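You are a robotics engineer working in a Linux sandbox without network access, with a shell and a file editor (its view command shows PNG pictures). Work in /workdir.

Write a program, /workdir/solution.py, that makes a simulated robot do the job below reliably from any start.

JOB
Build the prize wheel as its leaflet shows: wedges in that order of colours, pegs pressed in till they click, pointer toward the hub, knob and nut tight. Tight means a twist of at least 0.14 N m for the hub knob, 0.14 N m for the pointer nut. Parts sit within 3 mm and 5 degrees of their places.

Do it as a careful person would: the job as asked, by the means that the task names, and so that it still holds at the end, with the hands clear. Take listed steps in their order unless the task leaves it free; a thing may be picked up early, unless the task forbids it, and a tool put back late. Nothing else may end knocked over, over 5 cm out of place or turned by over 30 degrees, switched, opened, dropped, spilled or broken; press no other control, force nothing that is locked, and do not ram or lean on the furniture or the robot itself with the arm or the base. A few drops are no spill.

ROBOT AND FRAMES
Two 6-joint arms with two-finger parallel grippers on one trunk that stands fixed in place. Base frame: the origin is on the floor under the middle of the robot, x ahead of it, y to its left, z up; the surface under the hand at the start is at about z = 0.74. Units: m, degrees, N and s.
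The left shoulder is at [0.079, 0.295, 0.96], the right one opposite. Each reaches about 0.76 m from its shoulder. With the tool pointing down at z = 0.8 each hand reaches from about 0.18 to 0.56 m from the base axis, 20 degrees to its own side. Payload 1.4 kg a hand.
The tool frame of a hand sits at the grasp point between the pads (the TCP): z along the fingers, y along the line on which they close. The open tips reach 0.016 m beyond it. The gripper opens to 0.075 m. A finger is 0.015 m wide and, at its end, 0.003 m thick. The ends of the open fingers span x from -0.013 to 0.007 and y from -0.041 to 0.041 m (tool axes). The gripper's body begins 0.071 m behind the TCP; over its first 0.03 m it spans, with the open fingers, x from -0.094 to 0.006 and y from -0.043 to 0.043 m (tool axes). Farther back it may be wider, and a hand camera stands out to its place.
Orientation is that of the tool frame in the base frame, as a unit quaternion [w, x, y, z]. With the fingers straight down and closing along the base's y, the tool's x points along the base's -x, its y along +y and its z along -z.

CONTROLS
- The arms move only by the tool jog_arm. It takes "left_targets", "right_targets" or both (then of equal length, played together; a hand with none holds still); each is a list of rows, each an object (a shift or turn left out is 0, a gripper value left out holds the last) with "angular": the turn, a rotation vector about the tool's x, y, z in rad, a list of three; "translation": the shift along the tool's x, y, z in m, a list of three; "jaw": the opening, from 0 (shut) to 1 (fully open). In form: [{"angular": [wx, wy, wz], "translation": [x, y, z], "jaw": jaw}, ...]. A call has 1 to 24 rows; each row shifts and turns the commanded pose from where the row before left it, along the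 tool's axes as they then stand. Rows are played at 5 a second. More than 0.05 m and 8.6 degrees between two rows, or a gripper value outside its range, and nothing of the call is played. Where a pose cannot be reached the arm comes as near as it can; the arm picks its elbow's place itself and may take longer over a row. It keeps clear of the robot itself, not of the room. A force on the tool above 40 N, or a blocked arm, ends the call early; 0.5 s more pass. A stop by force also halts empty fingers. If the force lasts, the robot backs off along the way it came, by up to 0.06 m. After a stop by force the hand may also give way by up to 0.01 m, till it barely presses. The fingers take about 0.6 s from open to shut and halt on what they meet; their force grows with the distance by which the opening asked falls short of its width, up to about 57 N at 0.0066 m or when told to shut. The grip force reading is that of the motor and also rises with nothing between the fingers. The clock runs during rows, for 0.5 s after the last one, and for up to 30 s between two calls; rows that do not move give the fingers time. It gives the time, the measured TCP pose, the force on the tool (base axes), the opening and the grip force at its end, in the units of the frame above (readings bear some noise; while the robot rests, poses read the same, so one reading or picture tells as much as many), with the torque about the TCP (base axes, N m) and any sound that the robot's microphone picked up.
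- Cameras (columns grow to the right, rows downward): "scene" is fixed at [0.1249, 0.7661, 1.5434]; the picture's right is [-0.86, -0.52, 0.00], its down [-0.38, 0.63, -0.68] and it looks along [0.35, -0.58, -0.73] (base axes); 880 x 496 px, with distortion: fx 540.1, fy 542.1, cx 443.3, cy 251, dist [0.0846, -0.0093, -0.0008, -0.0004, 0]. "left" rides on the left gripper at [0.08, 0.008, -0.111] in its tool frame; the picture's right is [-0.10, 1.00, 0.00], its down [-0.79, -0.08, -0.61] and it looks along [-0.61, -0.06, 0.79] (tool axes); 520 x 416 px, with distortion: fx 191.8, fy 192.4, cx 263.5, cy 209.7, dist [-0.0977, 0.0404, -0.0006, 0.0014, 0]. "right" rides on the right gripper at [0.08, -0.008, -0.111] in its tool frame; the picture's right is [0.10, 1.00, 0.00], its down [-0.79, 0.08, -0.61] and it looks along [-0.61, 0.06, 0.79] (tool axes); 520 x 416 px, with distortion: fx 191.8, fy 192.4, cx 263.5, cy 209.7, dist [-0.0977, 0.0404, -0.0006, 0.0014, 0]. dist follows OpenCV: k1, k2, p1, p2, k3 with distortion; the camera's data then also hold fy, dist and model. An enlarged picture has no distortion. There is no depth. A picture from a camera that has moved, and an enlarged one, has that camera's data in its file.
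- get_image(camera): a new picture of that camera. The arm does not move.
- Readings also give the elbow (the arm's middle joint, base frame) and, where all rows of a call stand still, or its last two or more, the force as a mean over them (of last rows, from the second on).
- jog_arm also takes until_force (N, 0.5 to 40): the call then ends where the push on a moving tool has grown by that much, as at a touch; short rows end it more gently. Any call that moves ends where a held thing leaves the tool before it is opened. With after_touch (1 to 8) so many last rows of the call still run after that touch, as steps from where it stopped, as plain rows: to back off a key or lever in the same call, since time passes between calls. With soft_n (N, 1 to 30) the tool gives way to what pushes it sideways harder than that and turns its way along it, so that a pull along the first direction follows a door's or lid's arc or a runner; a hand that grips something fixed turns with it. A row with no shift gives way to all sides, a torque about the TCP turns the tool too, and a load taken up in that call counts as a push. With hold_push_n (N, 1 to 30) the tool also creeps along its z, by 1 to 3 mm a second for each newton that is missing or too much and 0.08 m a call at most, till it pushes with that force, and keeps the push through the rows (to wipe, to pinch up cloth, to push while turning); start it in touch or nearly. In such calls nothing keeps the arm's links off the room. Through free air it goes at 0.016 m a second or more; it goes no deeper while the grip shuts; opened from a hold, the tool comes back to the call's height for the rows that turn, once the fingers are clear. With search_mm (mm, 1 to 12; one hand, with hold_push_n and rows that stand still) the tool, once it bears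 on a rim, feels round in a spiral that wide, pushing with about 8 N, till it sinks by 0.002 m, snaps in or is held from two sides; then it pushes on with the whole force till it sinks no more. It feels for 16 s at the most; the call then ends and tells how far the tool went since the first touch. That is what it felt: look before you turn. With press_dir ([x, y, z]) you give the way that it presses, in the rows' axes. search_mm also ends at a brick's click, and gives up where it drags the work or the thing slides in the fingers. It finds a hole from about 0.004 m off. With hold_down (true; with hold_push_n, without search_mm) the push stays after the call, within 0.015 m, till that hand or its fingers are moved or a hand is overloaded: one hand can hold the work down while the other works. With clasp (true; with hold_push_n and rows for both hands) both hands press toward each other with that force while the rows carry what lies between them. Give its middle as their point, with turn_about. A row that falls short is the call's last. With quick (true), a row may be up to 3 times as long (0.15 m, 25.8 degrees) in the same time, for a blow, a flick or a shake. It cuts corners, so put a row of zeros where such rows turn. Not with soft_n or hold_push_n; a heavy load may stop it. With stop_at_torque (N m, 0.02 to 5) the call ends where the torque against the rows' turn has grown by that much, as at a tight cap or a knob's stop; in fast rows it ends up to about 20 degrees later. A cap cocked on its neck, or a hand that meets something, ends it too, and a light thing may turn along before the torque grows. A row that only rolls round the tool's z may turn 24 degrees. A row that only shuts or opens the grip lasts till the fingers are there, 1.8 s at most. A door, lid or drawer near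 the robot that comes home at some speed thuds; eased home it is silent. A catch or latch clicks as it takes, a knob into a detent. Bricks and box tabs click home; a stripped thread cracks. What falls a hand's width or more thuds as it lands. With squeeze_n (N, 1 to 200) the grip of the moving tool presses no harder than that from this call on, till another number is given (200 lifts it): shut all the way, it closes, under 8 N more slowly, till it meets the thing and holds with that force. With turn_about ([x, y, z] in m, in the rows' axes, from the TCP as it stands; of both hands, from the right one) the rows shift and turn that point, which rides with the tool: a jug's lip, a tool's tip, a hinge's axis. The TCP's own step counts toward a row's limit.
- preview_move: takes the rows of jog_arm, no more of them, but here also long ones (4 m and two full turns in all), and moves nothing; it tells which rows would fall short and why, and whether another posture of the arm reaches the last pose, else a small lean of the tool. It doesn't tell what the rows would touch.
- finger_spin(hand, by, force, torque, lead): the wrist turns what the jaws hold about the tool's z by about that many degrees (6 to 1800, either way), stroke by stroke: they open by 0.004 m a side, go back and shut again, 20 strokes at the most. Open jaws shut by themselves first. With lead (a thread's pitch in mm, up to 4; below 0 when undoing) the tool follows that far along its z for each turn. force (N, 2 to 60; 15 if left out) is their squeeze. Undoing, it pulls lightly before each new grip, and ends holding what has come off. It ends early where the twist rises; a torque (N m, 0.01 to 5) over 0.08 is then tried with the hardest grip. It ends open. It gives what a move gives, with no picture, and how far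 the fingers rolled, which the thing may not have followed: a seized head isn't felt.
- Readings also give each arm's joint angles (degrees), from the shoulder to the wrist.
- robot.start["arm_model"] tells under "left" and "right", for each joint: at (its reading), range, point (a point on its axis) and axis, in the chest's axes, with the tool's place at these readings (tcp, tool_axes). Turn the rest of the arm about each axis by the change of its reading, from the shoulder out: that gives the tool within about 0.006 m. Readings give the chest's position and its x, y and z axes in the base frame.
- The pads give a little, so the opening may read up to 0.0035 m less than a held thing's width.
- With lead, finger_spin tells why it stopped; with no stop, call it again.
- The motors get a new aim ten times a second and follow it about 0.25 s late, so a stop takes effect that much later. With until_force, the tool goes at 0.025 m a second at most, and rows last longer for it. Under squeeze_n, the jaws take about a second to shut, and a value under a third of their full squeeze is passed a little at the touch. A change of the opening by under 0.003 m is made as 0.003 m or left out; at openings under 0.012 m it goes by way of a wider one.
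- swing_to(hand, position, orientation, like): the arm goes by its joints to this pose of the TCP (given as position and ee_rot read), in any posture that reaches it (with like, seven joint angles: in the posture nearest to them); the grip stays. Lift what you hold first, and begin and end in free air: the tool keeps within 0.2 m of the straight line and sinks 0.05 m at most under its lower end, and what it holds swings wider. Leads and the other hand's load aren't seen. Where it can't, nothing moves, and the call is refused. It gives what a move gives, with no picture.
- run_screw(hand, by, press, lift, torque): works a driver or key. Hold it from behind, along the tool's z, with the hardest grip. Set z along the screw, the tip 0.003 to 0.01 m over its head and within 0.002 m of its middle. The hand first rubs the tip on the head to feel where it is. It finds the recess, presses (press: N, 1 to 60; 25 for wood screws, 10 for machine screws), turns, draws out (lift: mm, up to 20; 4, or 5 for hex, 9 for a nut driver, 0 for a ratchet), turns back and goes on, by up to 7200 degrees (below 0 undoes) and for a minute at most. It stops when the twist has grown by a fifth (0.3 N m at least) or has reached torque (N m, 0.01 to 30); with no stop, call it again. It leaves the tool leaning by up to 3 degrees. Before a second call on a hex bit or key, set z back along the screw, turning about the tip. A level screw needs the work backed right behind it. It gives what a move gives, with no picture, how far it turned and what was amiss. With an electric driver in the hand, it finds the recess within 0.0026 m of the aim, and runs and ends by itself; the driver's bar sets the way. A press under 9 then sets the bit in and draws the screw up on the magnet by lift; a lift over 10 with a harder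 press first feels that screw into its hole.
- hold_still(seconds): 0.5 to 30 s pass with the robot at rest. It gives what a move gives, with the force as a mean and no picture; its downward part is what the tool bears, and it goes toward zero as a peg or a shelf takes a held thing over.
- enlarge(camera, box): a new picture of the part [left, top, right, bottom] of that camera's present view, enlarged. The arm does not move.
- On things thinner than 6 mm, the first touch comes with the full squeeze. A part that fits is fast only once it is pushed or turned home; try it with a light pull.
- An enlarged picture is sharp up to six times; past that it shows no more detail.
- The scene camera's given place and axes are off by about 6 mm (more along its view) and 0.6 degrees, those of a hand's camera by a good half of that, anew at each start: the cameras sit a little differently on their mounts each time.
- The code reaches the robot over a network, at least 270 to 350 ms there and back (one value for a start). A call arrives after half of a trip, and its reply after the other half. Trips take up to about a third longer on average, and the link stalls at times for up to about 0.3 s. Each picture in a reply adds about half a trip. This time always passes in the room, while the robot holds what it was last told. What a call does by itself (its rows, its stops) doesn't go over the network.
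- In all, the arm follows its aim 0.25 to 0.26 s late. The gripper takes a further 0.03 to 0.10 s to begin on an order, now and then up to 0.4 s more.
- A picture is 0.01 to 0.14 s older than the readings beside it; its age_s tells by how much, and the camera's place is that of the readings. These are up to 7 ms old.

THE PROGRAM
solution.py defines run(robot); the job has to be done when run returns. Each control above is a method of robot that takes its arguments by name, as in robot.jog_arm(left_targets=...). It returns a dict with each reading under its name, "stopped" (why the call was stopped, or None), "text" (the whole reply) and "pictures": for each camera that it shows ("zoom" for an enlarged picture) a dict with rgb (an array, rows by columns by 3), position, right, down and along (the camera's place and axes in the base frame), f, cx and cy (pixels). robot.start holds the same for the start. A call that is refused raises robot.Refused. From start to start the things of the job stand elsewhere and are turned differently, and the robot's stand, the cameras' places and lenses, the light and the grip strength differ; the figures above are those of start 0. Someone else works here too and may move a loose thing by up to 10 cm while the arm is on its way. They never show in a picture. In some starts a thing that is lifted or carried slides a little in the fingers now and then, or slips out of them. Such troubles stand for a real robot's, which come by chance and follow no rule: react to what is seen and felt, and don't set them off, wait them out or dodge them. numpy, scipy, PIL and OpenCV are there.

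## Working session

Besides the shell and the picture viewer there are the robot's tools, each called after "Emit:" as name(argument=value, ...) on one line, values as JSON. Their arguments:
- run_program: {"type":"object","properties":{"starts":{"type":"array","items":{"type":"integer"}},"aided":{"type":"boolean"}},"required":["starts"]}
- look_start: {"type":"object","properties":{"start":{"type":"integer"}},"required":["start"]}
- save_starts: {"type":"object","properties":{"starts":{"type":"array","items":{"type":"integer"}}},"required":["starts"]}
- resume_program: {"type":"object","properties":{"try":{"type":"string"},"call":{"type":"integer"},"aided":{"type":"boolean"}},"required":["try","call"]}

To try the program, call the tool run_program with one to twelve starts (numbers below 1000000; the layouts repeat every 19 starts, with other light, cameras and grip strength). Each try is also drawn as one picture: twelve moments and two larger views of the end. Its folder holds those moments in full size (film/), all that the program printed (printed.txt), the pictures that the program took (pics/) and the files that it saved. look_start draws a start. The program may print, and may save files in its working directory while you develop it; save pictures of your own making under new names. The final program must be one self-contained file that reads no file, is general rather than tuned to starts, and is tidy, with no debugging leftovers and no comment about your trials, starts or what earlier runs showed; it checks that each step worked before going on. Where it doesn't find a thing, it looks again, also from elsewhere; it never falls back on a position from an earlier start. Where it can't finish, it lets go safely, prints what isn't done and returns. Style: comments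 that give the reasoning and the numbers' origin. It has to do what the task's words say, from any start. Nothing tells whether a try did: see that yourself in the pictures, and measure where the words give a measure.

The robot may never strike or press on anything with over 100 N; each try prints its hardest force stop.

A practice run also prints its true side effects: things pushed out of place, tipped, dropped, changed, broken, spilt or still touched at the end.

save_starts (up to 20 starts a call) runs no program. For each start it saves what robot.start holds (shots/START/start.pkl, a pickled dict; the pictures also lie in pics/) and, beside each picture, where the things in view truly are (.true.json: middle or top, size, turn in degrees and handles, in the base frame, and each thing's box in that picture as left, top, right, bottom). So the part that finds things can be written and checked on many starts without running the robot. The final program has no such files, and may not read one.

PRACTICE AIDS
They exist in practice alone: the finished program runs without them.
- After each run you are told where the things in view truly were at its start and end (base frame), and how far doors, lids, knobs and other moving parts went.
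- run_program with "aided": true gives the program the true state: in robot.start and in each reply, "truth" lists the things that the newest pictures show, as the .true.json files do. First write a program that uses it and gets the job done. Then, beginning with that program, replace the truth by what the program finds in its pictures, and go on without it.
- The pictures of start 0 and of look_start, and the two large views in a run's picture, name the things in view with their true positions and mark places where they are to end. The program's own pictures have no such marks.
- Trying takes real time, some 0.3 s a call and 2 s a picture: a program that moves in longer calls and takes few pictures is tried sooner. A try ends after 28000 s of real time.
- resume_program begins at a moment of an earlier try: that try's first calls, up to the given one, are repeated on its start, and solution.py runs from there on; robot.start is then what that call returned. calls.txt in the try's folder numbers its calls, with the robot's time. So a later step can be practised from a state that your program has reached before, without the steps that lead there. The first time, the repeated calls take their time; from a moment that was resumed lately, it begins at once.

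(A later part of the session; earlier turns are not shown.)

Emit:
run_program(starts=[300,301,302,303,304,305,306,307,308,309,310,311], aided=false)

```text
start 300: the program ran to its end; ended at 2972 s after 1283 calls; force stops 0; side effects: none; picture: runs/064_start300/film.png
truly, at the start (base frame, m): wheel stand middle [0.54, -0.031, 0.79], turned -90.0 degrees; thrust bearing middle [0.439, 0.289, 0.746], turned 142.0 degrees; wheel disc middle [0.575, 0.18, 0.756], turned -86.0 degrees; prize wedge middle [0.582, -0.201, 0.746], turned 78.0 degrees; prize wedge middle [0.388, -0.306, 0.746], turned 34.0 degrees; prize wedge middle [0.489, -0.321, 0.746], turned -179.0 degrees; prize wedge middle [0.384, -0.188, 0.746], turned -165.0 degrees; prize wedge middle [0.581, -0.309, 0.746], turned 114.0 degrees; prize wedge middle [0.484, -0.213, 0.746], turned 11.0 degrees; hub collar middle [0.395, -0.008, 0.745], turned -114.0 degrees; pointer post middle [0.437, 0.087, 0.77], turned -29.0 degrees; pointer middle [0.44, 0.221, 0.745], turned 3.0 degrees; wheel peg middle [0.401, 0.136, 0.747], turned 107.0 degrees; wheel peg middle [0.571, 0.34, 0.747], turned 115.0 degrees; wheel peg middle [0.334, 0.036, 0.747], turned 0.0 degrees; wheel peg middle [0.309, -0.04, 0.747], turned -60.0 degrees
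truly, at the end (base frame, m): wheel stand middle [0.406, -0.101, 0.79], turned -87.0 degrees; thrust bearing middle [0.405, -0.075, 0.767], turned 95.0 degrees; wheel disc middle [0.405, -0.075, 0.789], turned -28.0 degrees; prize wedge middle [0.407, -0.13, 0.791], turned -88.0 degrees; prize wedge middle [0.453, -0.101, 0.791], turned -28.0 degrees; prize wedge middle [0.451, -0.046, 0.791], turned 32.0 degrees; prize wedge middle [0.403, -0.02, 0.791], turned 92.0 degrees; prize wedge middle [0.357, -0.049, 0.791], turned 152.0 degrees; prize wedge middle [0.358, -0.104, 0.791], turned -148.0 degrees; hub collar middle [0.405, -0.075, 0.81], turned -172.0 degrees; pointer post middle [0.41, -0.177, 0.791], turned -60.0 degrees; pointer middle [0.409, -0.157, 0.826], turned -88.0 degrees; wheel peg middle [0.46, -0.104, 0.795], turned -106.0 degrees; wheel peg middle [0.35, -0.046, 0.795], turned 162.0 degrees; wheel peg middle [0.352, -0.108, 0.795], turned -177.0 degrees; wheel peg middle [0.407, -0.137, 0.795], turned -180.0 degrees
Mishap: the green wedge is not where it was.
The prize wheel is built.

start 301: the program ran to its end; ended at 1326 s after 530 calls; force stops 23, the hardest at 40 N; side effects: none; picture: runs/064_start301/film.png
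truly, at the start (base frame, m): wheel stand middle [0.617, 0.069, 0.79], turned -90.0 degrees; thrust bearing middle [0.477, 0.081, 0.746], turned 140.0 degrees; wheel disc middle [0.61, 0.321, 0.756], turned -85.0 degrees; prize wedge middle [0.655, -0.11, 0.746], turned 167.0 degrees; prize wedge middle [0.397, -0.245, 0.746], turned -95.0 degrees; prize wedge middle [0.513, -0.21, 0.746], turned 17.0 degrees; prize wedge middle [0.436, -0.117, 0.746], turned -179.0 degrees; prize wedge middle [0.654, -0.211, 0.746], turned 91.0 degrees; prize wedge middle [0.525, -0.1, 0.746], turned 178.0 degrees; hub collar middle [0.591, -0.142, 0.745], turned -111.0 degrees; pointer post middle [0.592, -0.097, 0.77], turned 70.0 degrees; pointer middle [0.399, 0.086, 0.745], turned 36.0 degrees; wheel peg middle [0.466, 0.456, 0.747], turned -10.0 degrees; wheel peg middle [0.484, 0.387, 0.747], turned 40.0 degrees; wheel peg middle [0.453, 0.267, 0.747], turned 133.0 degrees; wheel peg middle [0.361, 0.422, 0.747], turned 45.0 degrees
truly, at the end (base frame, m): wheel stand middle [0.414, 0.034, 0.79], turned -90.0 degrees; thrust bearing middle [0.414, 0.06, 0.767], turned 124.0 degrees; wheel disc middle [0.414, 0.06, 0.789], turned 139.0 degrees; prize wedge middle [0.655, -0.11, 0.746], turned 166.0 degrees; prize wedge middle [0.371, 0.097, 0.791], turned 137.0 degrees; prize wedge middle [0.36, 0.04, 0.791], turned -161.0 degrees; prize wedge middle [0.436, -0.117, 0.746], turned -179.0 degrees; prize wedge middle [0.456, 0.024, 0.791], turned -40.0 degrees; prize wedge middle [0.469, 0.078, 0.791], turned 18.0 degrees; hub collar middle [0.591, -0.142, 0.745], turned -111.0 degrees; pointer post middle [0.59, -0.118, 0.77], turned 95.0 degrees; pointer middle [0.493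, 0.239, 0.745], turned 42.0 degrees; wheel peg middle [0.466, 0.456, 0.747], turned -10.0 degrees; wheel peg middle [0.484, 0.387, 0.747], turned 40.0 degrees; wheel peg middle [0.453, 0.267, 0.747], turned 133.0 degrees; wheel peg middle [0.475, 0.316, 0.747], turned 18.0 degrees
ool passed its limit at 40 N (the readings are from after the stop); the commanded pose is now the measured one.
Mishap: the right arm was stopped at 1300 s: stopped in row 3 (right hand): the force on the tool passed its limit at 40 N (the readings are from after the stop); the commanded pose is now the measured one.
Mishap: the right arm was stopped at 1301 s: stopped in row 2 (right hand): the force on the tool passed its limit at 40 N (the readings are from after the stop); the commanded pose is now the measured one.
Mishap: the right arm was stopped at 1303 s: stopped in row 3 (right hand): the force on the tool passed its limit at 40 N (the readings are from after the stop); the commanded pose is now the measured one.
Mishap: the right arm was stopped at 1304 s: stopped in row 2 (right hand): the force on the tool passed its limit at 40 N (the readings are from after the stop); the commanded pose is now the measured one.
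Mishap: the right arm was stopped at 1306 s: stopped in row 3 (right hand): the force on the tool passed its limit at 40 N (the readings are from after the stop); the commanded pose is now the measured one.
Mishap: the right arm was stopped at 1308 s: stopped in row 3 (right hand): the force on the tool passed its limit at 40 N (the readings are from after the stop); the commanded pose is now the measured one.
Mishap: the right arm was stopped at 1309 s: stopped in row 3 (right hand): the force on the tool passed its limit at 40 N (the readings are from after the stop); the commanded pose is now the measured one.
Mishap: the right arm was stopped at 1311 s: stopped in row 3 (right hand): the force on the tool passed its limit at 40 N (the readings are from after the stop); the commanded pose is now the measured one.
Mishap: the right arm was stopped at 1312 s: stopped in row 2 (right hand): the force on the tool passed its limit at 40 N (the readings are from after the stop); the commanded pose is now the measured one.
Mishap: the right arm was stopped at 1314 s: stopped in row 3 (right hand): the force on the tool passed its limit at 40 N (the readings are from after the stop); the commanded pose is now the measured one.
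Mishap: the right arm was stopped at 1315 s: stopped in row 2 (right hand): the force on the tool passed its limit at 40 N (the readings are from after the stop); the commanded pose is now the measured one.
Not done: red wedge, orange wedge, peg 1, peg 2, peg 3, peg 4, peg 5, peg 6, collar, knob, post, pointer, nut

start 302: the program ran to its end; ended at 3257 s after 1418 calls; force stops 0; side effects: none; picture: runs/064_start302/film.png
truly, at the start (base frame, m): wheel stand middle [0.611, 0.039, 0.79], turned -86.0 degrees; thrust bearing middle [0.374, -0.108, 0.746], turned 113.0 degrees; wheel disc middle [0.621, 0.305, 0.756], turned -114.0 degrees; prize wedge middle [0.617, -0.166, 0.746], turned 15.0 degrees; prize wedge middle [0.385, -0.265, 0.746], turned 138.0 degrees; prize wedge middle [0.496, -0.233, 0.746], turned -98.0 degrees; prize wedge middle [0.488, -0.302, 0.746], turned 92.0 degrees; prize wedge middle [0.655, -0.256, 0.746], turned 88.0 degrees; prize wedge middle [0.525, -0.15, 0.746], turned 178.0 degrees; hub collar middle [0.45, -0.13, 0.745], turned -31.0 degrees; pointer post middle [0.418, 0.047, 0.77], turned 85.0 degrees; pointer middle [0.494, 0.123, 0.745], turned -162.0 degrees; wheel peg middle [0.474, 0.344, 0.747], turned 145.0 degrees; wheel peg middle [0.483, 0.193, 0.747], turned 87.0 degrees; wheel peg middle [0.474, 0.057, 0.747], turned 0.0 degrees; wheel peg middle [0.391, -0.051, 0.747], turned -87.0 degrees
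truly, at the end (base frame, m): wheel stand middle [0.419, -0.085, 0.79], turned -86.0 degrees; thrust bearing middle [0.417, -0.059, 0.767], turned 85.0 degrees; wheel disc middle [0.417, -0.059, 0.789], turned 153.0 degrees; prize wedge middle [0.42, -0.113, 0.791], turned -87.0 degrees; prize wedge middle [0.466, -0.083, 0.791], turned -27.0 degrees; prize wedge middle [0.462, -0.029, 0.791], turned 33.0 degrees; prize wedge middle [0.413, -0.004, 0.791], turned 93.0 degrees; prize wedge middle [0.368, -0.034, 0.791], turned 153.0 degrees; prize wedge middle [0.371, -0.089, 0.791], turned -147.0 degrees; hub collar middle [0.417, -0.059, 0.81], turned -15.0 degrees; pointer post middle [0.425, -0.161, 0.791], turned 53.0 degrees; pointer middle [0.423, -0.141, 0.826], turned -87.0 degrees; wheel peg middle [0.469, -0.024, 0.795], turned 124.0 degrees; wheel peg middle [0.421, -0.121, 0.795], turned 172.0 degrees; wheel peg middle [0.361, -0.031, 0.795], turned 117.0 degrees; wheel peg middle [0.365, -0.093, 0.795], turned -119.0 degrees
The prize wheel is built.

start 303: the program ran to its end; ended at 4485 s after 1795 calls; force stops 0; side effects: none; picture: runs/064_start303/film.png
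truly, at the start (base frame, m): wheel stand middle [0.614, 0.007, 0.79], turned -91.0 degrees; thrust bearing middle [0.509, 0.302, 0.746], turned 119.0 degrees; wheel disc middle [0.692, 0.263, 0.756], turned -146.0 degrees; prize wedge middle [0.678, -0.156, 0.746], turned -170.0 degrees; prize wedge middle [0.469, -0.271, 0.746], turned 173.0 degrees; prize wedge middle [0.602, -0.263, 0.746], turned 73.0 degrees; prize wedge middle [0.441, -0.131, 0.746], turned -109.0 degrees; prize wedge middle [0.691, -0.262, 0.746], turned 179.0 degrees; prize wedge middle [0.548, -0.168, 0.746], turned -166.0 degrees; hub collar middle [0.495, 0.05, 0.745], turned -3.0 degrees; pointer post middle [0.62, -0.194, 0.77], turned -9.0 degrees; pointer middle [0.539, 0.234, 0.745], turned -94.0 degrees; wheel peg middle [0.496, 0.376, 0.747], turned 39.0 degrees; wheel peg middle [0.489, 0.105, 0.747], turned -52.0 degrees; wheel peg middle [0.505, -0.028, 0.747], turned -158.0 degrees; wheel peg middle [0.413, 0.076, 0.747], turned 165.0 degrees
truly, at the end (base frame, m): wheel stand middle [0.432, -0.141, 0.79], turned -93.0 degrees; thrust bearing middle [0.433, -0.115, 0.767], turned 48.0 degrees; wheel disc middle [0.433, -0.115, 0.789], turned -148.0 degrees; prize wedge middle [0.435, -0.169, 0.791], turned -88.0 degrees; prize wedge middle [0.481, -0.14, 0.791], turned -28.0 degrees; prize wedge middle [0.479, -0.086, 0.791], turned 32.0 degrees; prize wedge middle [0.431, -0.061, 0.791], turned 92.0 degrees; prize wedge middle [0.384, -0.089, 0.791], turned 152.0 degrees; prize wedge middle [0.387, -0.144, 0.791], turned -148.0 degrees; hub collar middle [0.433, -0.115, 0.81], turned -58.0 degrees; pointer post middle [0.428, -0.203, 0.801], turned 91.0 degrees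; pointer middle [0.385, -0.122, 0.802], turned 159.0 degrees; wheel peg middle [0.485, -0.082, 0.795], turned 141.0 degrees; wheel peg middle [0.488, -0.144, 0.795], turned -12.0 degrees; wheel peg middle [0.381, -0.148, 0.795], turned -133.0 degrees; wheel peg middle [0.378, -0.086, 0.795], turned 91.0 degrees
Mishap: the left arm was stopped at 510 s: stopped in row 4 (left hand): the held thing left the tool; the commanded pose is now the measured one.
Mishap: the right arm was stopped at 875 s: stopped in row 5 (right hand): the held thing left the tool; the commanded pose is now the measured one.
Mishap: the pointer is not where it was.
Mishap: the pointer is nowhere to be seen.
Mishap: the post is not where it was.
Mishap: the fingers did not get round the post.
Mishap: the fingers did not close on the post.
Mishap: the fingers did not close on the post.
Mishap: the fingers did not get round the post.
Mishap: the fingers did not get round the post.
Mishap: the post is not where it was.
Mishap: the post is not where it was.
Mishap: the post is not where it was.
Mishap: the right arm was stopped at 4320 s: stopped in row 7 (right hand): the held thing left the tool; the commanded pose is now the measured one.
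Mishap: the disc is not where it was.
Mishap: the disc is not where it was.
Mishap: the disc is not where it was.
Mishap: the disc is not where it was.
Mishap: the disc is not where it was.
Not done: post, pointer, nut

start 304: the program ran to its end; ended at 3289 s after 1443 calls; force stops 0; side effects: none; picture: runs/064_start304/film.png
truly, at the start (base frame, m): wheel stand middle [0.615, 0.122, 0.79], turned -89.0 degrees; thrust bearing middle [0.506, 0.328, 0.746], turned -123.0 degrees; wheel disc middle [0.657, 0.385, 0.756], turned -152.0 degrees; prize wedge middle [0.662, -0.039, 0.746], turned -179.0 degrees; prize wedge middle [0.52, -0.148, 0.746], turned -115.0 degrees; prize wedge middle [0.452, 0.054, 0.746], turned -35.0 degrees; prize wedge middle [0.432, -0.082, 0.746], turned -177.0 degrees; prize wedge middle [0.641, -0.137, 0.746], turned 179.0 degrees; prize wedge middle [0.565, -0.049, 0.746], turned -171.0 degrees; hub collar middle [0.456, 0.169, 0.745], turned -123.0 degrees; pointer post middle [0.409, 0.138, 0.77], turned 172.0 degrees; pointer middle [0.471, 0.41, 0.745], turned 97.0 degrees; wheel peg middle [0.369, 0.309, 0.747], turned 176.0 degrees; wheel peg middle [0.45, 0.299, 0.747], turned 175.0 degrees; wheel peg middle [0.411, 0.507, 0.747], turned 173.0 degrees; wheel peg middle [0.481, 0.553, 0.747], turned 124.0 degrees
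truly, at the end (base frame, m): wheel stand middle [0.408, 0.101, 0.79], turned -91.0 degrees; thrust bearing middle [0.409, 0.128, 0.767], turned -157.0 degrees; wheel disc middle [0.409, 0.128, 0.789], turned -31.0 degrees; prize wedge middle [0.408, 0.073, 0.791], turned -91.0 degrees; prize wedge middle [0.456, 0.1, 0.791], turned -31.0 degrees; prize wedge middle [0.457, 0.154, 0.791], turned 29.0 degrees; prize wedge middle [0.409, 0.182, 0.791], turned 89.0 degrees; prize wedge middle [0.362, 0.155, 0.791], turned 149.0 degrees; prize wedge middle [0.361, 0.101, 0.791], turned -151.0 degrees; hub collar middle [0.409, 0.128, 0.81], turned -151.0 degrees; pointer post middle [0.406, 0.025, 0.791], turned 119.0 degrees; pointer middle [0.407, 0.045, 0.826], turned -92.0 degrees; wheel peg middle [0.355, 0.159, 0.795], turned 36.0 degrees; wheel peg middle [0.463, 0.158, 0.795], turned -26.0 degrees; wheel peg middle [0.408, 0.066, 0.795], turned 16.0 degrees; wheel peg middle [0.462, 0.096, 0.795], turned -20.0 degrees
The prize wheel is built.

start 305: the program ran to its end; ended at 2925 s after 1279 calls; force stops 0; side effects: none; picture: runs/064_start305/film.png
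truly, at the start (base frame, m): wheel stand middle [0.54, -0.081, 0.79], turned -90.0 degrees; thrust bearing middle [0.303, 0.042, 0.746], turned 5.0 degrees; wheel disc middle [0.596, 0.203, 0.756], turned 154.0 degrees; prize wedge middle [0.563, -0.271, 0.746], turned 106.0 degrees; prize wedge middle [0.349, -0.373, 0.746], turned 12.0 degrees; prize wedge middle [0.439, -0.36, 0.746], turned 18.0 degrees; prize wedge middle [0.34, -0.266, 0.746], turned -167.0 degrees; prize wedge middle [0.536, -0.399, 0.746], turned -113.0 degrees; prize wedge middle [0.429, -0.255, 0.746], turned -175.0 degrees; hub collar middle [0.355, -0.189, 0.745], turned 147.0 degrees; pointer post middle [0.388, -0.066, 0.77], turned 37.0 degrees; pointer middle [0.429, 0.139, 0.745], turned -164.0 degrees; wheel peg middle [0.327, -0.04, 0.747], turned 144.0 degrees; wheel peg middle [0.557, 0.063, 0.747], turned 164.0 degrees; wheel peg middle [0.414, 0.249, 0.747], turned 85.0 degrees; wheel peg middle [0.4, -0.167, 0.747], turned 159.0 degrees
truly, at the end (base frame, m): wheel stand middle [0.431, -0.1, 0.79], turned -91.0 degrees; wheel disc middle [0.432, -0.074, 0.789], turned -34.0 degrees; prize wedge middle [0.429, -0.129, 0.791], turned -94.0 degrees; prize wedge middle [0.478, -0.105, 0.791], turned -34.0 degrees; prize wedge middle [0.481, -0.05, 0.791], turned 26.0 degrees; prize wedge middle [0.436, -0.02, 0.791], turned 86.0 degrees; prize wedge middle [0.387, -0.044, 0.791], turned 146.0 degrees; prize wedge middle [0.383, -0.099, 0.791], turned -154.0 degrees; hub collar middle [0.432, -0.075, 0.81], turned -116.0 degrees; pointer post middle [0.43, -0.176, 0.791], turned 6.0 degrees; pointer middle [0.43, -0.157, 0.826], turned -92.0 degrees; wheel peg middle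 [0.488, -0.047, 0.795], turned -50.0 degrees; wheel peg middle [0.377, -0.102, 0.795], turned -81.0 degrees; wheel peg middle [0.428, -0.136, 0.795], turned -68.0 degrees; wheel peg middle [0.436, -0.013, 0.795], turned 47.0 degrees; wheel peg middle [0.381, -0.04, 0.795], turned -76.0 degrees
The prize wheel is built.

start 306: the program ran to its end; ended at 3249 s after 1386 calls; force stops 0; side effects: none; picture: runs/064_start306/film.png
truly, at the start (base frame, m): wheel stand middle [0.59, 0.069, 0.79], turned -90.0 degrees; thrust bearing middle [0.48, 0.167, 0.746], turned 168.0 degrees; wheel disc middle [0.669, 0.304, 0.756], turned -95.0 degrees; prize wedge middle [0.613, -0.101, 0.746], turned 124.0 degrees; prize wedge middle [0.386, -0.237, 0.746], turned -22.0 degrees; prize wedge middle [0.532, -0.228, 0.746], turned -74.0 degrees; prize wedge middle [0.388, -0.131, 0.746], turned -75.0 degrees; prize wedge middle [0.655, -0.214, 0.746], turned 27.0 degrees; prize wedge middle [0.448, 0.038, 0.746], turned -88.0 degrees; hub collar middle [0.401, 0.096, 0.745], turned -2.0 degrees; pointer post middle [0.423, -0.058, 0.77], turned -167.0 degrees; pointer middle [0.509, 0.362, 0.745], turned -165.0 degrees; wheel peg middle [0.446, 0.553, 0.747], turned 62.0 degrees; wheel peg middle [0.497, 0.493, 0.747], turned 109.0 degrees; wheel peg middle [0.733, 0.168, 0.747], turned -63.0 degrees; wheel peg middle [0.547, 0.299, 0.747], turned 83.0 degrees
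truly, at the end (base frame, m): wheel stand middle [0.408, -0.06, 0.79], turned -87.0 degrees; thrust bearing middle [0.407, -0.034, 0.767], turned 147.0 degrees; wheel disc middle [0.407, -0.034, 0.789], turned -87.0 degrees; prize wedge middle [0.409, -0.088, 0.791], turned -87.0 degrees; prize wedge middle [0.455, -0.059, 0.791], turned -27.0 degrees; prize wedge middle [0.453, -0.004, 0.791], turned 33.0 degrees; prize wedge middle [0.404, 0.022, 0.791], turned 93.0 degrees; prize wedge middle [0.358, -0.008, 0.791], turned 153.0 degrees; prize wedge middle [0.36, -0.063, 0.791], turned -147.0 degrees; hub collar middle [0.407, -0.034, 0.81], turned -107.0 degrees; pointer post middle [0.413, -0.136, 0.791], turned -166.0 degrees; pointer middle [0.411, -0.116, 0.826], turned -87.0 degrees; wheel peg middle [0.352, -0.005, 0.795], turned -167.0 degrees; wheel peg middle [0.355, -0.067, 0.795], turned 173.0 degrees; wheel peg middle [0.462, -0.062, 0.795], turned -139.0 degrees; wheel peg middle [0.404, 0.028, 0.794], turned -155.0 degrees
The prize wheel is built.

start 307: the program ran to its end; ended at 3302 s after 1396 calls; force stops 0; side effects: none; picture: runs/064_start307/film.png
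truly, at the start (base frame, m): wheel stand middle [0.559, -0.034, 0.79], turned -89.0 degrees; thrust bearing middle [0.681, 0.072, 0.746], turned -123.0 degrees; wheel disc middle [0.559, 0.238, 0.756], turned 23.0 degrees; prize wedge middle [0.556, -0.193, 0.746], turned -171.0 degrees; prize wedge middle [0.319, -0.358, 0.746], turned 40.0 degrees; prize wedge middle [0.471, -0.286, 0.746], turned 179.0 degrees; prize wedge middle [0.328, -0.247, 0.746], turned -135.0 degrees; prize wedge middle [0.584, -0.324, 0.746], turned -154.0 degrees; prize wedge middle [0.373, -0.085, 0.746], turned -177.0 degrees; hub collar middle [0.602, 0.101, 0.745], turned 141.0 degrees; pointer post middle [0.487, -0.216, 0.77], turned 158.0 degrees; pointer middle [0.371, 0.367, 0.745], turned -90.0 degrees; wheel peg middle [0.423, 0.021, 0.747], turned -75.0 degrees; wheel peg middle [0.418, 0.208, 0.747], turned 36.0 degrees; wheel peg middle [0.455, 0.016, 0.747], turned -75.0 degrees; wheel peg middle [0.43, 0.101, 0.747], turned -147.0 degrees
truly, at the end (base frame, m): wheel stand middle [0.418, -0.07, 0.79], turned -89.0 degrees; thrust bearing middle [0.418, -0.044, 0.767], turned 170.0 degrees; wheel disc middle [0.418, -0.044, 0.789], turned -150.0 degrees; prize wedge middle [0.418, -0.098, 0.791], turned -90.0 degrees; prize wedge middle [0.465, -0.071, 0.791], turned -30.0 degrees; prize wedge middle [0.465, -0.016, 0.791], turned 30.0 degrees; prize wedge middle [0.417, 0.011, 0.791], turned 90.0 degrees; prize wedge middle [0.37, -0.017, 0.791], turned 150.0 degrees; prize wedge middle [0.371, -0.071, 0.791], turned -150.0 degrees; hub collar middle [0.418, -0.044, 0.81], turned 140.0 degrees; pointer post middle [0.42, -0.146, 0.791], turned 162.0 degrees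; pointer middle [0.419, -0.126, 0.826], turned -89.0 degrees; wheel peg middle [0.472, -0.074, 0.795], turned -5.0 degrees; wheel peg middle [0.418, -0.106, 0.795], turned -45.0 degrees; wheel peg middle [0.417, 0.018, 0.795], turned -7.0 degrees; wheel peg middle [0.364, -0.075, 0.795], turned -49.0 degrees
Mishap: the bearing lies too far off for this grip.
The prize wheel is built.

start 308: the program ran to its end; ended at 3327 s after 1424 calls; force stops 0; side effects: none; picture: runs/064_start308/film.png
truly, at the start (base frame, m): wheel stand middle [0.606, 0.057, 0.79], turned -85.0 degrees; thrust bearing middle [0.465, 0.01, 0.746], turned -13.0 degrees; wheel disc middle [0.621, 0.339, 0.756], turned -1.0 degrees; prize wedge middle [0.596, -0.14, 0.746], turned -18.0 degrees; prize wedge middle [0.379, -0.238, 0.746], turned 88.0 degrees; prize wedge middle [0.495, -0.231, 0.746], turned -173.0 degrees; prize wedge middle [0.395, -0.138, 0.746], turned -20.0 degrees; prize wedge middle [0.629, -0.24, 0.746], turned -121.0 degrees; prize wedge middle [0.495, -0.129, 0.746], turned -1.0 degrees; hub collar middle [0.472, 0.383, 0.745], turned 142.0 degrees; pointer post middle [0.451, 0.06, 0.77], turned -120.0 degrees; pointer middle [0.491, 0.264, 0.745], turned 70.0 degrees; wheel peg middle [0.571, 0.46, 0.747], turned -166.0 degrees; wheel peg middle [0.413, 0.124, 0.747], turned -137.0 degrees; wheel peg middle [0.594, 0.211, 0.747], turned -171.0 degrees; wheel peg middle [0.548, 0.193, 0.747], turned -161.0 degrees
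truly, at the end (base frame, m): wheel stand middle [0.427, 0.009, 0.79], turned -90.0 degrees; thrust bearing middle [0.426, 0.035, 0.767], turned -90.0 degrees; wheel disc middle [0.426, 0.035, 0.789], turned 150.0 degrees; prize wedge middle [0.426, -0.019, 0.791], turned -90.0 degrees; prize wedge middle [0.474, 0.008, 0.791], turned -30.0 degrees; prize wedge middle [0.474, 0.063, 0.791], turned 31.0 degrees; prize wedge middle [0.426, 0.09, 0.791], turned 90.0 degrees; prize wedge middle [0.379, 0.063, 0.791], turned 150.0 degrees; prize wedge middle [0.379, 0.008, 0.791], turned -150.0 degrees; hub collar middle [0.427, 0.035, 0.81], turned 68.0 degrees; pointer post middle [0.427, -0.068, 0.791], turned -156.0 degrees; pointer middle [0.427, -0.047, 0.826], turned -91.0 degrees; wheel peg middle [0.373, 0.066, 0.795], turned -15.0 degrees; wheel peg middle [0.426, -0.027, 0.795], turned 21.0 degrees; wheel peg middle [0.48, 0.004, 0.795], turned -89.0 degrees; wheel peg middle [0.48, 0.066, 0.795], turned -8.0 degrees
The prize wheel is built.

start 309: the program ran to its end; ended at 3576 s after 1530 calls; force stops 0; side effects: none; picture: runs/064_start309/film.png
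truly, at the start (base frame, m): wheel stand middle [0.64, -0.081, 0.79], turned -90.0 degrees; thrust bearing middle [0.531, 0.0, 0.746], turned -94.0 degrees; wheel disc middle [0.658, 0.14, 0.756], turned 106.0 degrees; prize wedge middle [0.682, -0.263, 0.746], turned -69.0 degrees; prize wedge middle [0.47, -0.378, 0.746], turned 171.0 degrees; prize wedge middle [0.604, -0.372, 0.746], turned -173.0 degrees; prize wedge middle [0.411, -0.273, 0.746], turned 34.0 degrees; prize wedge middle [0.689, -0.364, 0.746], turned 86.0 degrees; prize wedge middle [0.582, -0.244, 0.746], turned 178.0 degrees; hub collar middle [0.513, -0.131, 0.745], turned 37.0 degrees; pointer post middle [0.561, 0.327, 0.77], turned -81.0 degrees; pointer middle [0.496, 0.291, 0.745], turned 76.0 degrees; wheel peg middle [0.44, 0.328, 0.747], turned 126.0 degrees; wheel peg middle [0.48, -0.012, 0.747], turned 172.0 degrees; wheel peg middle [0.516, 0.095, 0.747], turned 40.0 degrees; wheel peg middle [0.539, -0.057, 0.747], turned -180.0 degrees
truly, at the end (base frame, m): wheel stand middle [0.464, -0.126, 0.79], turned -92.0 degrees; thrust bearing middle [0.465, -0.1, 0.767], turned -114.0 degrees; wheel disc middle [0.465, -0.1, 0.789], turned -31.0 degrees; prize wedge middle [0.463, -0.156, 0.791], turned -91.0 degrees; prize wedge middle [0.512, -0.13, 0.791], turned -31.0 degrees; prize wedge middle [0.513, -0.074, 0.791], turned 29.0 degrees; prize wedge middle [0.466, -0.046, 0.791], turned 89.0 degrees; prize wedge middle [0.418, -0.072, 0.791], turned 149.0 degrees; prize wedge middle [0.417, -0.127, 0.791], turned -151.0 degrees; hub collar middle [0.465, -0.1, 0.81], turned 62.0 degrees; pointer post middle [0.462, -0.202, 0.791], turned -113.0 degrees; pointer middle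 [0.462, -0.182, 0.826], turned -92.0 degrees; wheel peg middle [0.412, -0.068, 0.795], turned 7.0 degrees; wheel peg middle [0.519, -0.071, 0.795], turned 27.0 degrees; wheel peg middle [0.41, -0.13, 0.795], turned -14.0 degrees; wheel peg middle [0.466, -0.038, 0.795], turned 114.0 degrees
Mishap: the knob is not where it was.
The prize wheel is built.

start 310: the program ran to its end; ended at 3439 s after 1494 calls; force stops 0; side effects: none; picture: runs/064_start310/film.png
truly, at the start (base frame, m): wheel stand middle [0.54, 0.019, 0.79], turned -90.0 degrees; thrust bearing middle [0.422, -0.026, 0.746], turned 65.0 degrees; wheel disc middle [0.599, 0.372, 0.756], turned 118.0 degrees; prize wedge middle [0.623, -0.134, 0.746], turned 176.0 degrees; prize wedge middle [0.376, -0.274, 0.746], turned -171.0 degrees; prize wedge middle [0.496, -0.262, 0.746], turned -170.0 degrees; prize wedge middle [0.392, -0.133, 0.746], turned 174.0 degrees; prize wedge middle [0.591, -0.267, 0.746], turned 59.0 degrees; prize wedge middle [0.526, -0.153, 0.746], turned 172.0 degrees; hub collar middle [0.433, 0.04, 0.745], turned 31.0 degrees; pointer post middle [0.631, 0.101, 0.77], turned -177.0 degrees; pointer middle [0.439, 0.248, 0.745], turned 154.0 degrees; wheel peg middle [0.328, 0.084, 0.747], turned 104.0 degrees; wheel peg middle [0.463, 0.165, 0.747], turned 172.0 degrees; wheel peg middle [0.637, 0.183, 0.747], turned -159.0 degrees; wheel peg middle [0.353, 0.011, 0.747], turned -129.0 degrees
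truly, at the end (base frame, m): wheel stand middle [0.38, -0.086, 0.79], turned -89.0 degrees; thrust bearing middle [0.379, -0.059, 0.767], turned 19.0 degrees; wheel disc middle [0.379, -0.059, 0.789], turned -30.0 degrees; prize wedge middle [0.38, -0.114, 0.791], turned -90.0 degrees; prize wedge middle [0.426, -0.086, 0.791], turned -30.0 degrees; prize wedge middle [0.426, -0.032, 0.791], turned 30.0 degrees; prize wedge middle [0.379, -0.005, 0.791], turned 90.0 degrees; prize wedge middle [0.332, -0.032, 0.791], turned 150.0 degrees; prize wedge middle [0.332, -0.087, 0.791], turned -150.0 degrees; hub collar middle [0.38, -0.059, 0.81], turned 0.0 degrees; pointer post middle [0.382, -0.162, 0.791], turned 139.0 degrees; pointer middle [0.382, -0.142, 0.826], turned -89.0 degrees; wheel peg middle [0.326, -0.091, 0.795], turned -34.0 degrees; wheel peg middle [0.433, -0.028, 0.795], turned -22.0 degrees; wheel peg middle [0.433, -0.09, 0.795], turned -30.0 degrees; wheel peg middle [0.379, 0.003, 0.795], turned 23.0 degrees
The prize wheel is built.

start 311: the program ran to its end; ended at 3194 s after 1393 calls; force stops 0; side effects: none; picture: runs/064_start311/film.png
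truly, at the start (base frame, m): wheel stand middle [0.562, -0.034, 0.79], turned -95.0 degrees; thrust bearing middle [0.328, -0.053, 0.746], turned 117.0 degrees; wheel disc middle [0.6, 0.289, 0.756], turned 12.0 degrees; prize wedge middle [0.594, -0.234, 0.746], turned -76.0 degrees; prize wedge middle [0.376, -0.319, 0.746], turned 178.0 degrees; prize wedge middle [0.466, -0.336, 0.746], turned 122.0 degrees; prize wedge middle [0.396, -0.204, 0.746], turned 166.0 degrees; prize wedge middle [0.582, -0.336, 0.746], turned 19.0 degrees; prize wedge middle [0.479, -0.22, 0.746], turned 170.0 degrees; hub collar middle [0.304, 0.098, 0.745], turned 153.0 degrees; pointer post middle [0.425, -0.054, 0.77], turned 55.0 degrees; pointer middle [0.406, 0.142, 0.745], turned -83.0 degrees; wheel peg middle [0.317, 0.015, 0.747], turned -70.0 degrees; wheel peg middle [0.307, 0.171, 0.747], turned 163.0 degrees; wheel peg middle [0.419, 0.266, 0.747], turned -160.0 degrees; wheel peg middle [0.471, 0.294, 0.747], turned 162.0 degrees
truly, at the end (base frame, m): wheel stand middle [0.438, -0.064, 0.79], turned -96.0 degrees; wheel disc middle [0.441, -0.037, 0.789], turned 144.0 degrees; prize wedge middle [0.435, -0.092, 0.791], turned -96.0 degrees; prize wedge middle [0.485, -0.07, 0.791], turned -36.0 degrees; prize wedge middle [0.491, -0.015, 0.791], turned 24.0 degrees; prize wedge middle [0.447, 0.017, 0.791], turned 84.0 degrees; prize wedge middle [0.397, -0.005, 0.791], turned 144.0 degrees; prize wedge middle [0.391, -0.059, 0.791], turned -156.0 degrees; hub collar middle [0.441, -0.037, 0.81], turned 98.0 degrees; pointer post middle [0.431, -0.14, 0.791], turned 55.0 degrees; pointer middle [0.433, -0.119, 0.826], turned -96.0 degrees; wheel peg middle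 [0.498, -0.012, 0.795], turned 75.0 degrees; wheel peg middle [0.434, -0.099, 0.795], turned 13.0 degrees; wheel peg middle [0.391, -0.001, 0.795], turned 30.0 degrees; wheel peg middle [0.384, -0.062, 0.795], turned -62.0 degrees; wheel peg middle [0.491, -0.074, 0.795], turned 10.0 degrees
Mishap: the left arm was stopped at 385 s: stopped in row 4 (left hand): the held thing left the tool; the commanded pose is now the measured one.
The prize wheel is built.
```

```bash
cd /workdir; cut -c1-220 runs/064_start301/printed.txt | head -20; ls runs/064_start301 runs/064_start301/film; ls runs/064_start301/pics | tail -12; tail -60 runs/064_start301/calls.txt | cut -c1-200
```

```text
Mishap: the left arm was stopped at 161 s: stopped in row 6 (left hand): the held thing left the tool; the commanded pose is now the measured one.
Mishap: the left arm was stopped at 446 s: stopped in row 13 (left hand): the held thing left the tool; the commanded pose is now the measured one.
Mishap: the right arm was stopped at 1080 s: stopped in row 9 (right hand): the force on the tool passed its limit at 40 N (the readings are from after the stop); the commanded pose is now the measured one.
Mishap: the fingers did not get round the red wedge.
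Mishap: the fingers did not get round the red wedge.
Mishap: the right arm was stopped at 1285 s: stopped in row 8 (right hand): the force on the tool passed its limit at 40 N (the readings are from after the stop); the commanded pose is now the measured one.
Mishap: the right arm was stopped at 1286 s: stopped in row 2 (right hand): the force on the tool passed its limit at 40 N (the readings are from after the stop); the commanded pose is now the measured one.
Mishap: the right arm was stopped at 1288 s: stopped in row 3 (right hand): the force on the tool passed its limit at 40 N (the readings are from after the stop); the commanded pose is now the measured one.
Mishap: the right arm was stopped at 1290 s: stopped in row 2 (right hand): the force on the tool passed its limit at 40 N (the readings are from after the stop); the commanded pose is now the measured one.
Mishap: the right arm was stopped at 1291 s: stopped in row 3 (right hand): the force on the tool passed its limit at 40 N (the readings are from after the stop); the commanded pose is now the measured one.
Mishap: the right arm was stopped at 1292 s: stopped in row 2 (right hand): the force on the tool passed its limit at 40 N (the readings are from after the stop); the commanded pose is now the measured one.
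Mishap: the right arm was stopped at 1293 s: stopped in row 2 (right hand): the force on the tool passed its limit at 40 N (the readings are from after the stop); the commanded pose is now the measured one.
Mishap: the right arm was stopped at 1295 s: stopped in row 2 (right hand): the force on the tool passed its limit at 40 N (the readings are from after the stop); the commanded pose is now the measured one.
Mishap: the right arm was stopped at 1296 s: stopped in row 3 (right hand): the force on the tool passed its limit at 40 N (the readings are from after the stop); the commanded pose is now the measured one.
Mishap: the right arm was stopped at 1297 s: stopped in row 2 (right hand): the force on the tool passed its limit at 40 N (the readings are from after the stop); the commanded pose is now the measured one.
Mishap: the right arm was stopped at 1299 s: stopped in row 2 (right hand): the force on the tool passed its limit at 40 N (the readings are from after the stop); the commanded pose is now the measured one.
Mishap: the right arm was stopped at 1300 s: stopped in row 3 (right hand): the force on the tool passed its limit at 40 N (the readings are from after the stop); the commanded pose is now the measured one.
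Mishap: the right arm was stopped at 1301 s: stopped in row 2 (right hand): the force on the tool passed its limit at 40 N (the readings are from after the stop); the commanded pose is now the measured one.
Mishap: the right arm was stopped at 1303 s: stopped in row 3 (right hand): the force on the tool passed its limit at 40 N (the readings are from after the stop); the commanded pose is now the measured one.
Mishap: the right arm was stopped at 1304 s: stopped in row 2 (right hand): the force on the tool passed its limit at 40 N (the readings are from after the stop); the commanded pose is now the measured one.
runs/064_start301:
calls.txt
film
film.png
pics
printed.txt
solution.py

runs/064_start301/film:
00_0s.png
01_39s.png
02_81s.png
03_154s.png
04_218s.png
05_313s.png
06_435s.png
07_601s.png
08_829s.png
09_972s.png
10_1141s.png
11_1326s.png
524_zoom.json
524_zoom.png
527_zoom.json
527_zoom.png
532_zoom.json
532_zoom.png
553_zoom.json
553_zoom.png
557_zoom.json
557_zoom.png
560_zoom.json
560_zoom.png
471 1192.0 s jog_arm
472 1195.3 s jog_arm
473 1195.7 s enlarge
474 1199.8 s jog_arm
475 1203.1 s jog_arm
476 1206.5 s jog_arm
477 1206.9 s enlarge
478 1209.3 s jog_arm
479 1212.5 s jog_arm
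480 1215.8 s jog_arm
481 1219.2 s jog_arm
482 1222.4 s jog_arm
483 1225.7 s jog_arm
484 1229.0 s jog_arm
485 1231.3 s jog_arm
486 1234.5 s jog_arm
487 1237.8 s jog_arm
488 1241.1 s jog_arm
489 1244.4 s jog_arm
490 1247.7 s jog_arm
491 1251.0 s jog_arm
492 1252.5 s jog_arm
493 1253.8 s jog_arm
494 1256.5 s jog_arm
495 1259.0 s jog_arm
496 1262.3 s jog_arm
497 1265.6 s jog_arm
498 1266.0 s enlarge
499 1269.1 s jog_arm
500 1272.4 s jog_arm
501 1272.8 s enlarge
502 1275.6 s jog_arm
503 1278.9 s jog_arm
504 1279.2 s enlarge
505 1283.0 s jog_arm
506 1285.3 s jog_arm
507 1286.5 s jog_arm
508 1287.9 s jog_arm
509 1289.5 s jog_arm
510 1290.8 s jog_arm
511 1292.0 s jog_arm
512 1293.3 s jog_arm
513 1294.6 s jog_arm
514 1295.9 s jog_arm
515 1297.3 s jog_arm
516 1298.6 s jog_arm
517 1299.9 s jog_arm
518 1301.1 s jog_arm
519 1302.6 s jog_arm
520 1303.8 s jog_arm
521 1305.6 s jog_arm
522 1307.8 s jog_arm
523 1309.2 s jog_arm
524 1311.1 s jog_arm
525 1312.4 s jog_arm
526 1313.7 s jog_arm
527 1314.9 s jog_arm
528 1319.7 s jog_arm
529 1323.0 s jog_arm
530 1326.2 s jog_arm
```

View /workdir/runs/064_start301/film.png

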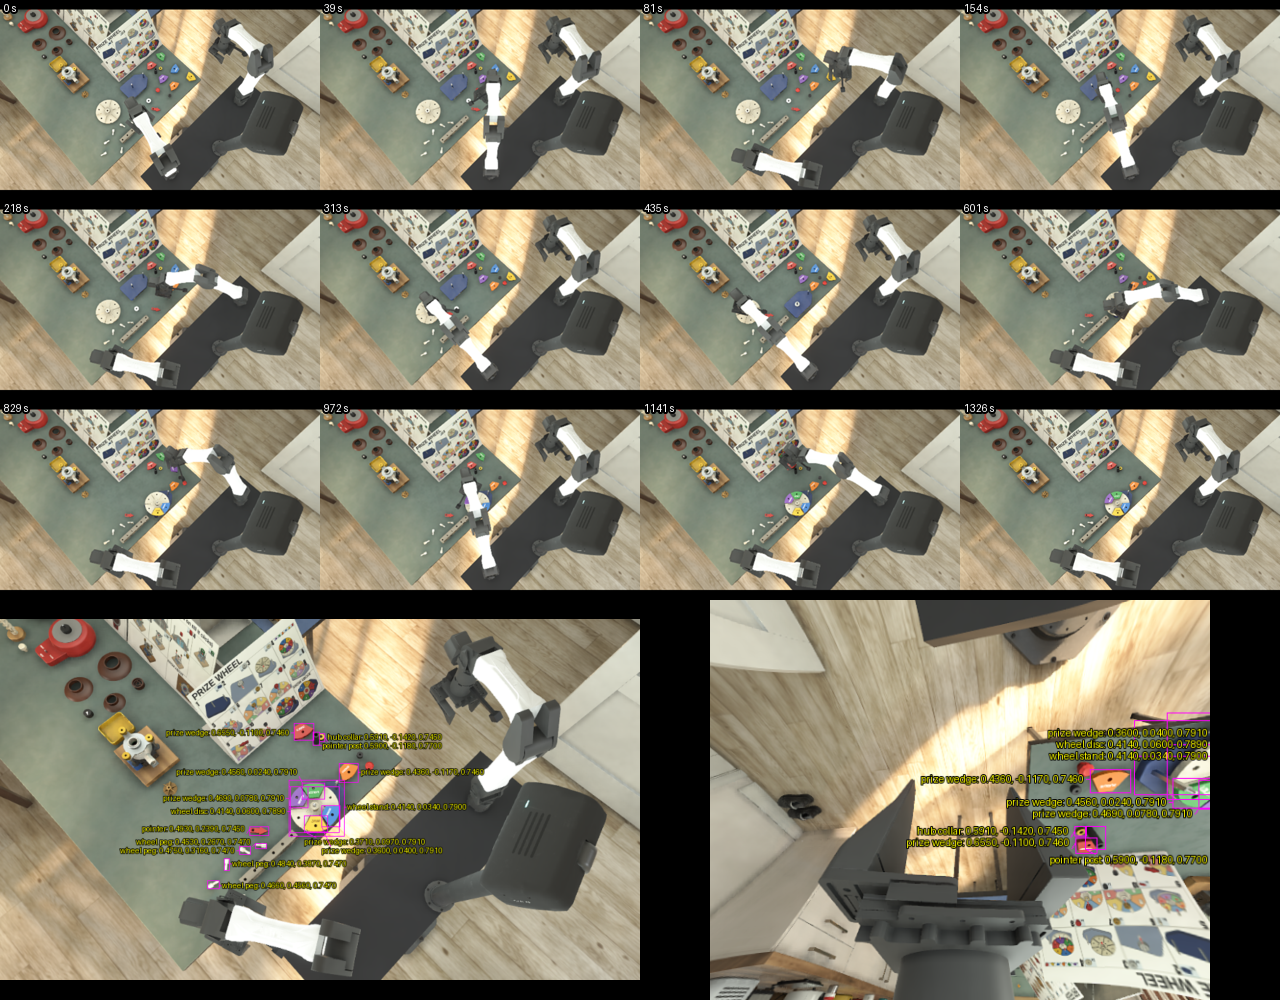

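View /workdir/runs/064_start303/film.png

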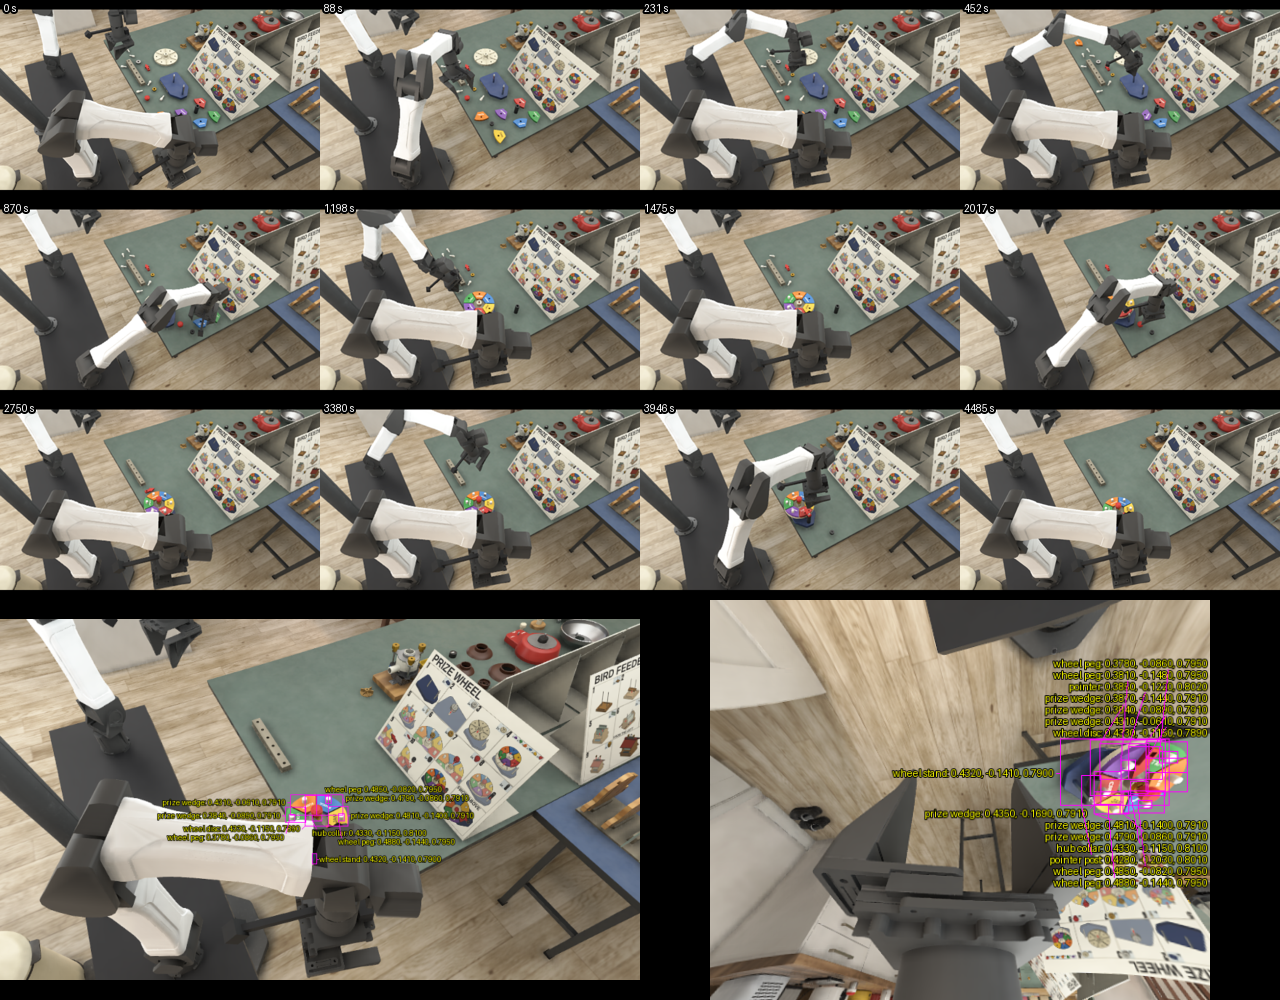

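```bash
cd /workdir; cat dev/f.sh dev/g.sh; ls dev/src; wc -l dev/src/*; ls runs/064_start301/pics | tail -40 | tr '\n' ' '; echo; grep -n "enlarge\|get_image" runs/064_start301/calls.txt | tail -22; sed -n 400,440p runs/064_start301/calls.txt | tr '\n' ';'
```

```text
awk -F'[# ]' -v a=$2 -v b=$3 '!/^#/ || ($2>=a && $2<=b)' /workdir/runs/$1*/log.txt | grep -v "change in\|glide\|travel\|~ settle\|TEXT\|HEARD/STOP None\|turn costs${4:+\|$4}" | sed 's/ merit 0.00//; s/ trim.*//; s/; the commanded.*//' | cut -c1-${W:-150}
grep -v "~ \|CHECKPOINT\|settle\|lower\|change in\|HEARD\|reach \|travel\|relocate\|SITE\|turn costs" /workdir/runs/$1/log.txt | sed 's/ merit 0.00//; s/ cost / /; s/ width.*//; s/\(stand\|disc\|wedge\|peg\|pointer\)([^)]*)//g' | grep -v " T *$" | awk -v a=$2 -v b=${3:-9999} '{k=substr($1,2)+0} k>=a && k<=b' | cut -c1-${W:-110}
00_head.py
10_chain.py
20_arm.py
30_calib.py
40_shapes.py
42_parts.py
44_kinds.py
45_fit.py
50_find.py
55_bench.py
60_plan.py
62_model.py
70_hands.py
75_fitting.py
78_review.py
80_job.py
   113 dev/src/00_head.py
    96 dev/src/10_chain.py
   256 dev/src/20_arm.py
   108 dev/src/30_calib.py
   101 dev/src/40_shapes.py
    64 dev/src/42_parts.py
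   144 dev/src/44_kinds.py
   115 dev/src/45_fit.py
   243 dev/src/50_find.py
    81 dev/src/55_bench.py
   136 dev/src/60_plan.py
   231 dev/src/62_model.py
   298 dev/src/70_hands.py
   248 dev/src/75_fitting.py
   105 dev/src/78_review.py
   249 dev/src/80_job.py
  2588 total
420_zoom.json 420_zoom.png 429_zoom.json 429_zoom.png 430_zoom.json 430_zoom.png 441_zoom.json 441_zoom.png 446_zoom.json 446_zoom.png 455_zoom.json 455_zoom.png 464_zoom.json 464_zoom.png 472_zoom.json 472_zoom.png 473_zoom.json 473_zoom.png 490_zoom.json 490_zoom.png 493_zoom.json 493_zoom.png 496_zoom.json 496_zoom.png 499_zoom.json 499_zoom.png 521_zoom.json 521_zoom.png 524_zoom.json 524_zoom.png 527_zoom.json 527_zoom.png 532_zoom.json 532_zoom.png 553_zoom.json 553_zoom.png 557_zoom.json 557_zoom.png 560_zoom.json 560_zoom.png 
362:362 895.1 s enlarge
365:365 904.3 s enlarge
370:370 926.5 s enlarge
379:379 948.4 s enlarge
380:380 949.1 s enlarge
390:390 972.2 s enlarge
395:395 989.5 s enlarge
404:404 1012.7 s enlarge
412:412 1033.3 s enlarge
420:420 1054.3 s enlarge
421:421 1055.0 s enlarge
437:437 1094.8 s enlarge
440:440 1102.1 s enlarge
443:443 1111.3 s enlarge
446:446 1121.9 s enlarge
467:467 1181.3 s enlarge
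470:470 1188.1 s enlarge
473:473 1195.7 s enlarge
477:477 1206.9 s enlarge
498:498 1266.0 s enlarge
501:501 1272.8 s enlarge
504:504 1279.2 s enlarge
400 1002.0 s jog_arm;401 1004.1 s jog_arm;402 1009.0 s jog_arm;403 1012.3 s jog_arm;404 1012.7 s enlarge;405 1015.2 s jog_arm;406 1016.9 s jog_arm;407 1018.4 s jog_arm;408 1021.2 s jog_arm;409 1027.3 s jog_arm;410 1029.6 s jog_arm;411 1032.9 s jog_arm;412 1033.3 s enlarge;413 1035.5 s jog_arm;414 1038.8 s jog_arm;415 1040.9 s jog_arm;416 1042.8 s jog_arm;417 1048.7 s jog_arm;418 1050.6 s jog_arm;419 1053.9 s jog_arm;420 1054.3 s enlarge;421 1055.0 s enlarge;422 1057.3 s jog_arm;423 1060.6 s jog_arm;424 1063.8 s jog_arm;425 1067.1 s jog_arm;426 1070.4 s jog_arm;427 1072.6 s jog_arm;428 1074.9 s jog_arm;429 1076.5 s jog_arm;430 1079.8 s jog_arm;431 1081.3 s jog_arm;432 1082.6 s jog_arm;433 1085.5 s jog_arm;434 1087.8 s jog_arm;435 1091.1 s jog_arm;436 1094.4 s jog_arm;437 1094.8 s enlarge;438 1098.5 s jog_arm;439 1101.7 s jog_arm;440 1102.1 s enlarge;
```

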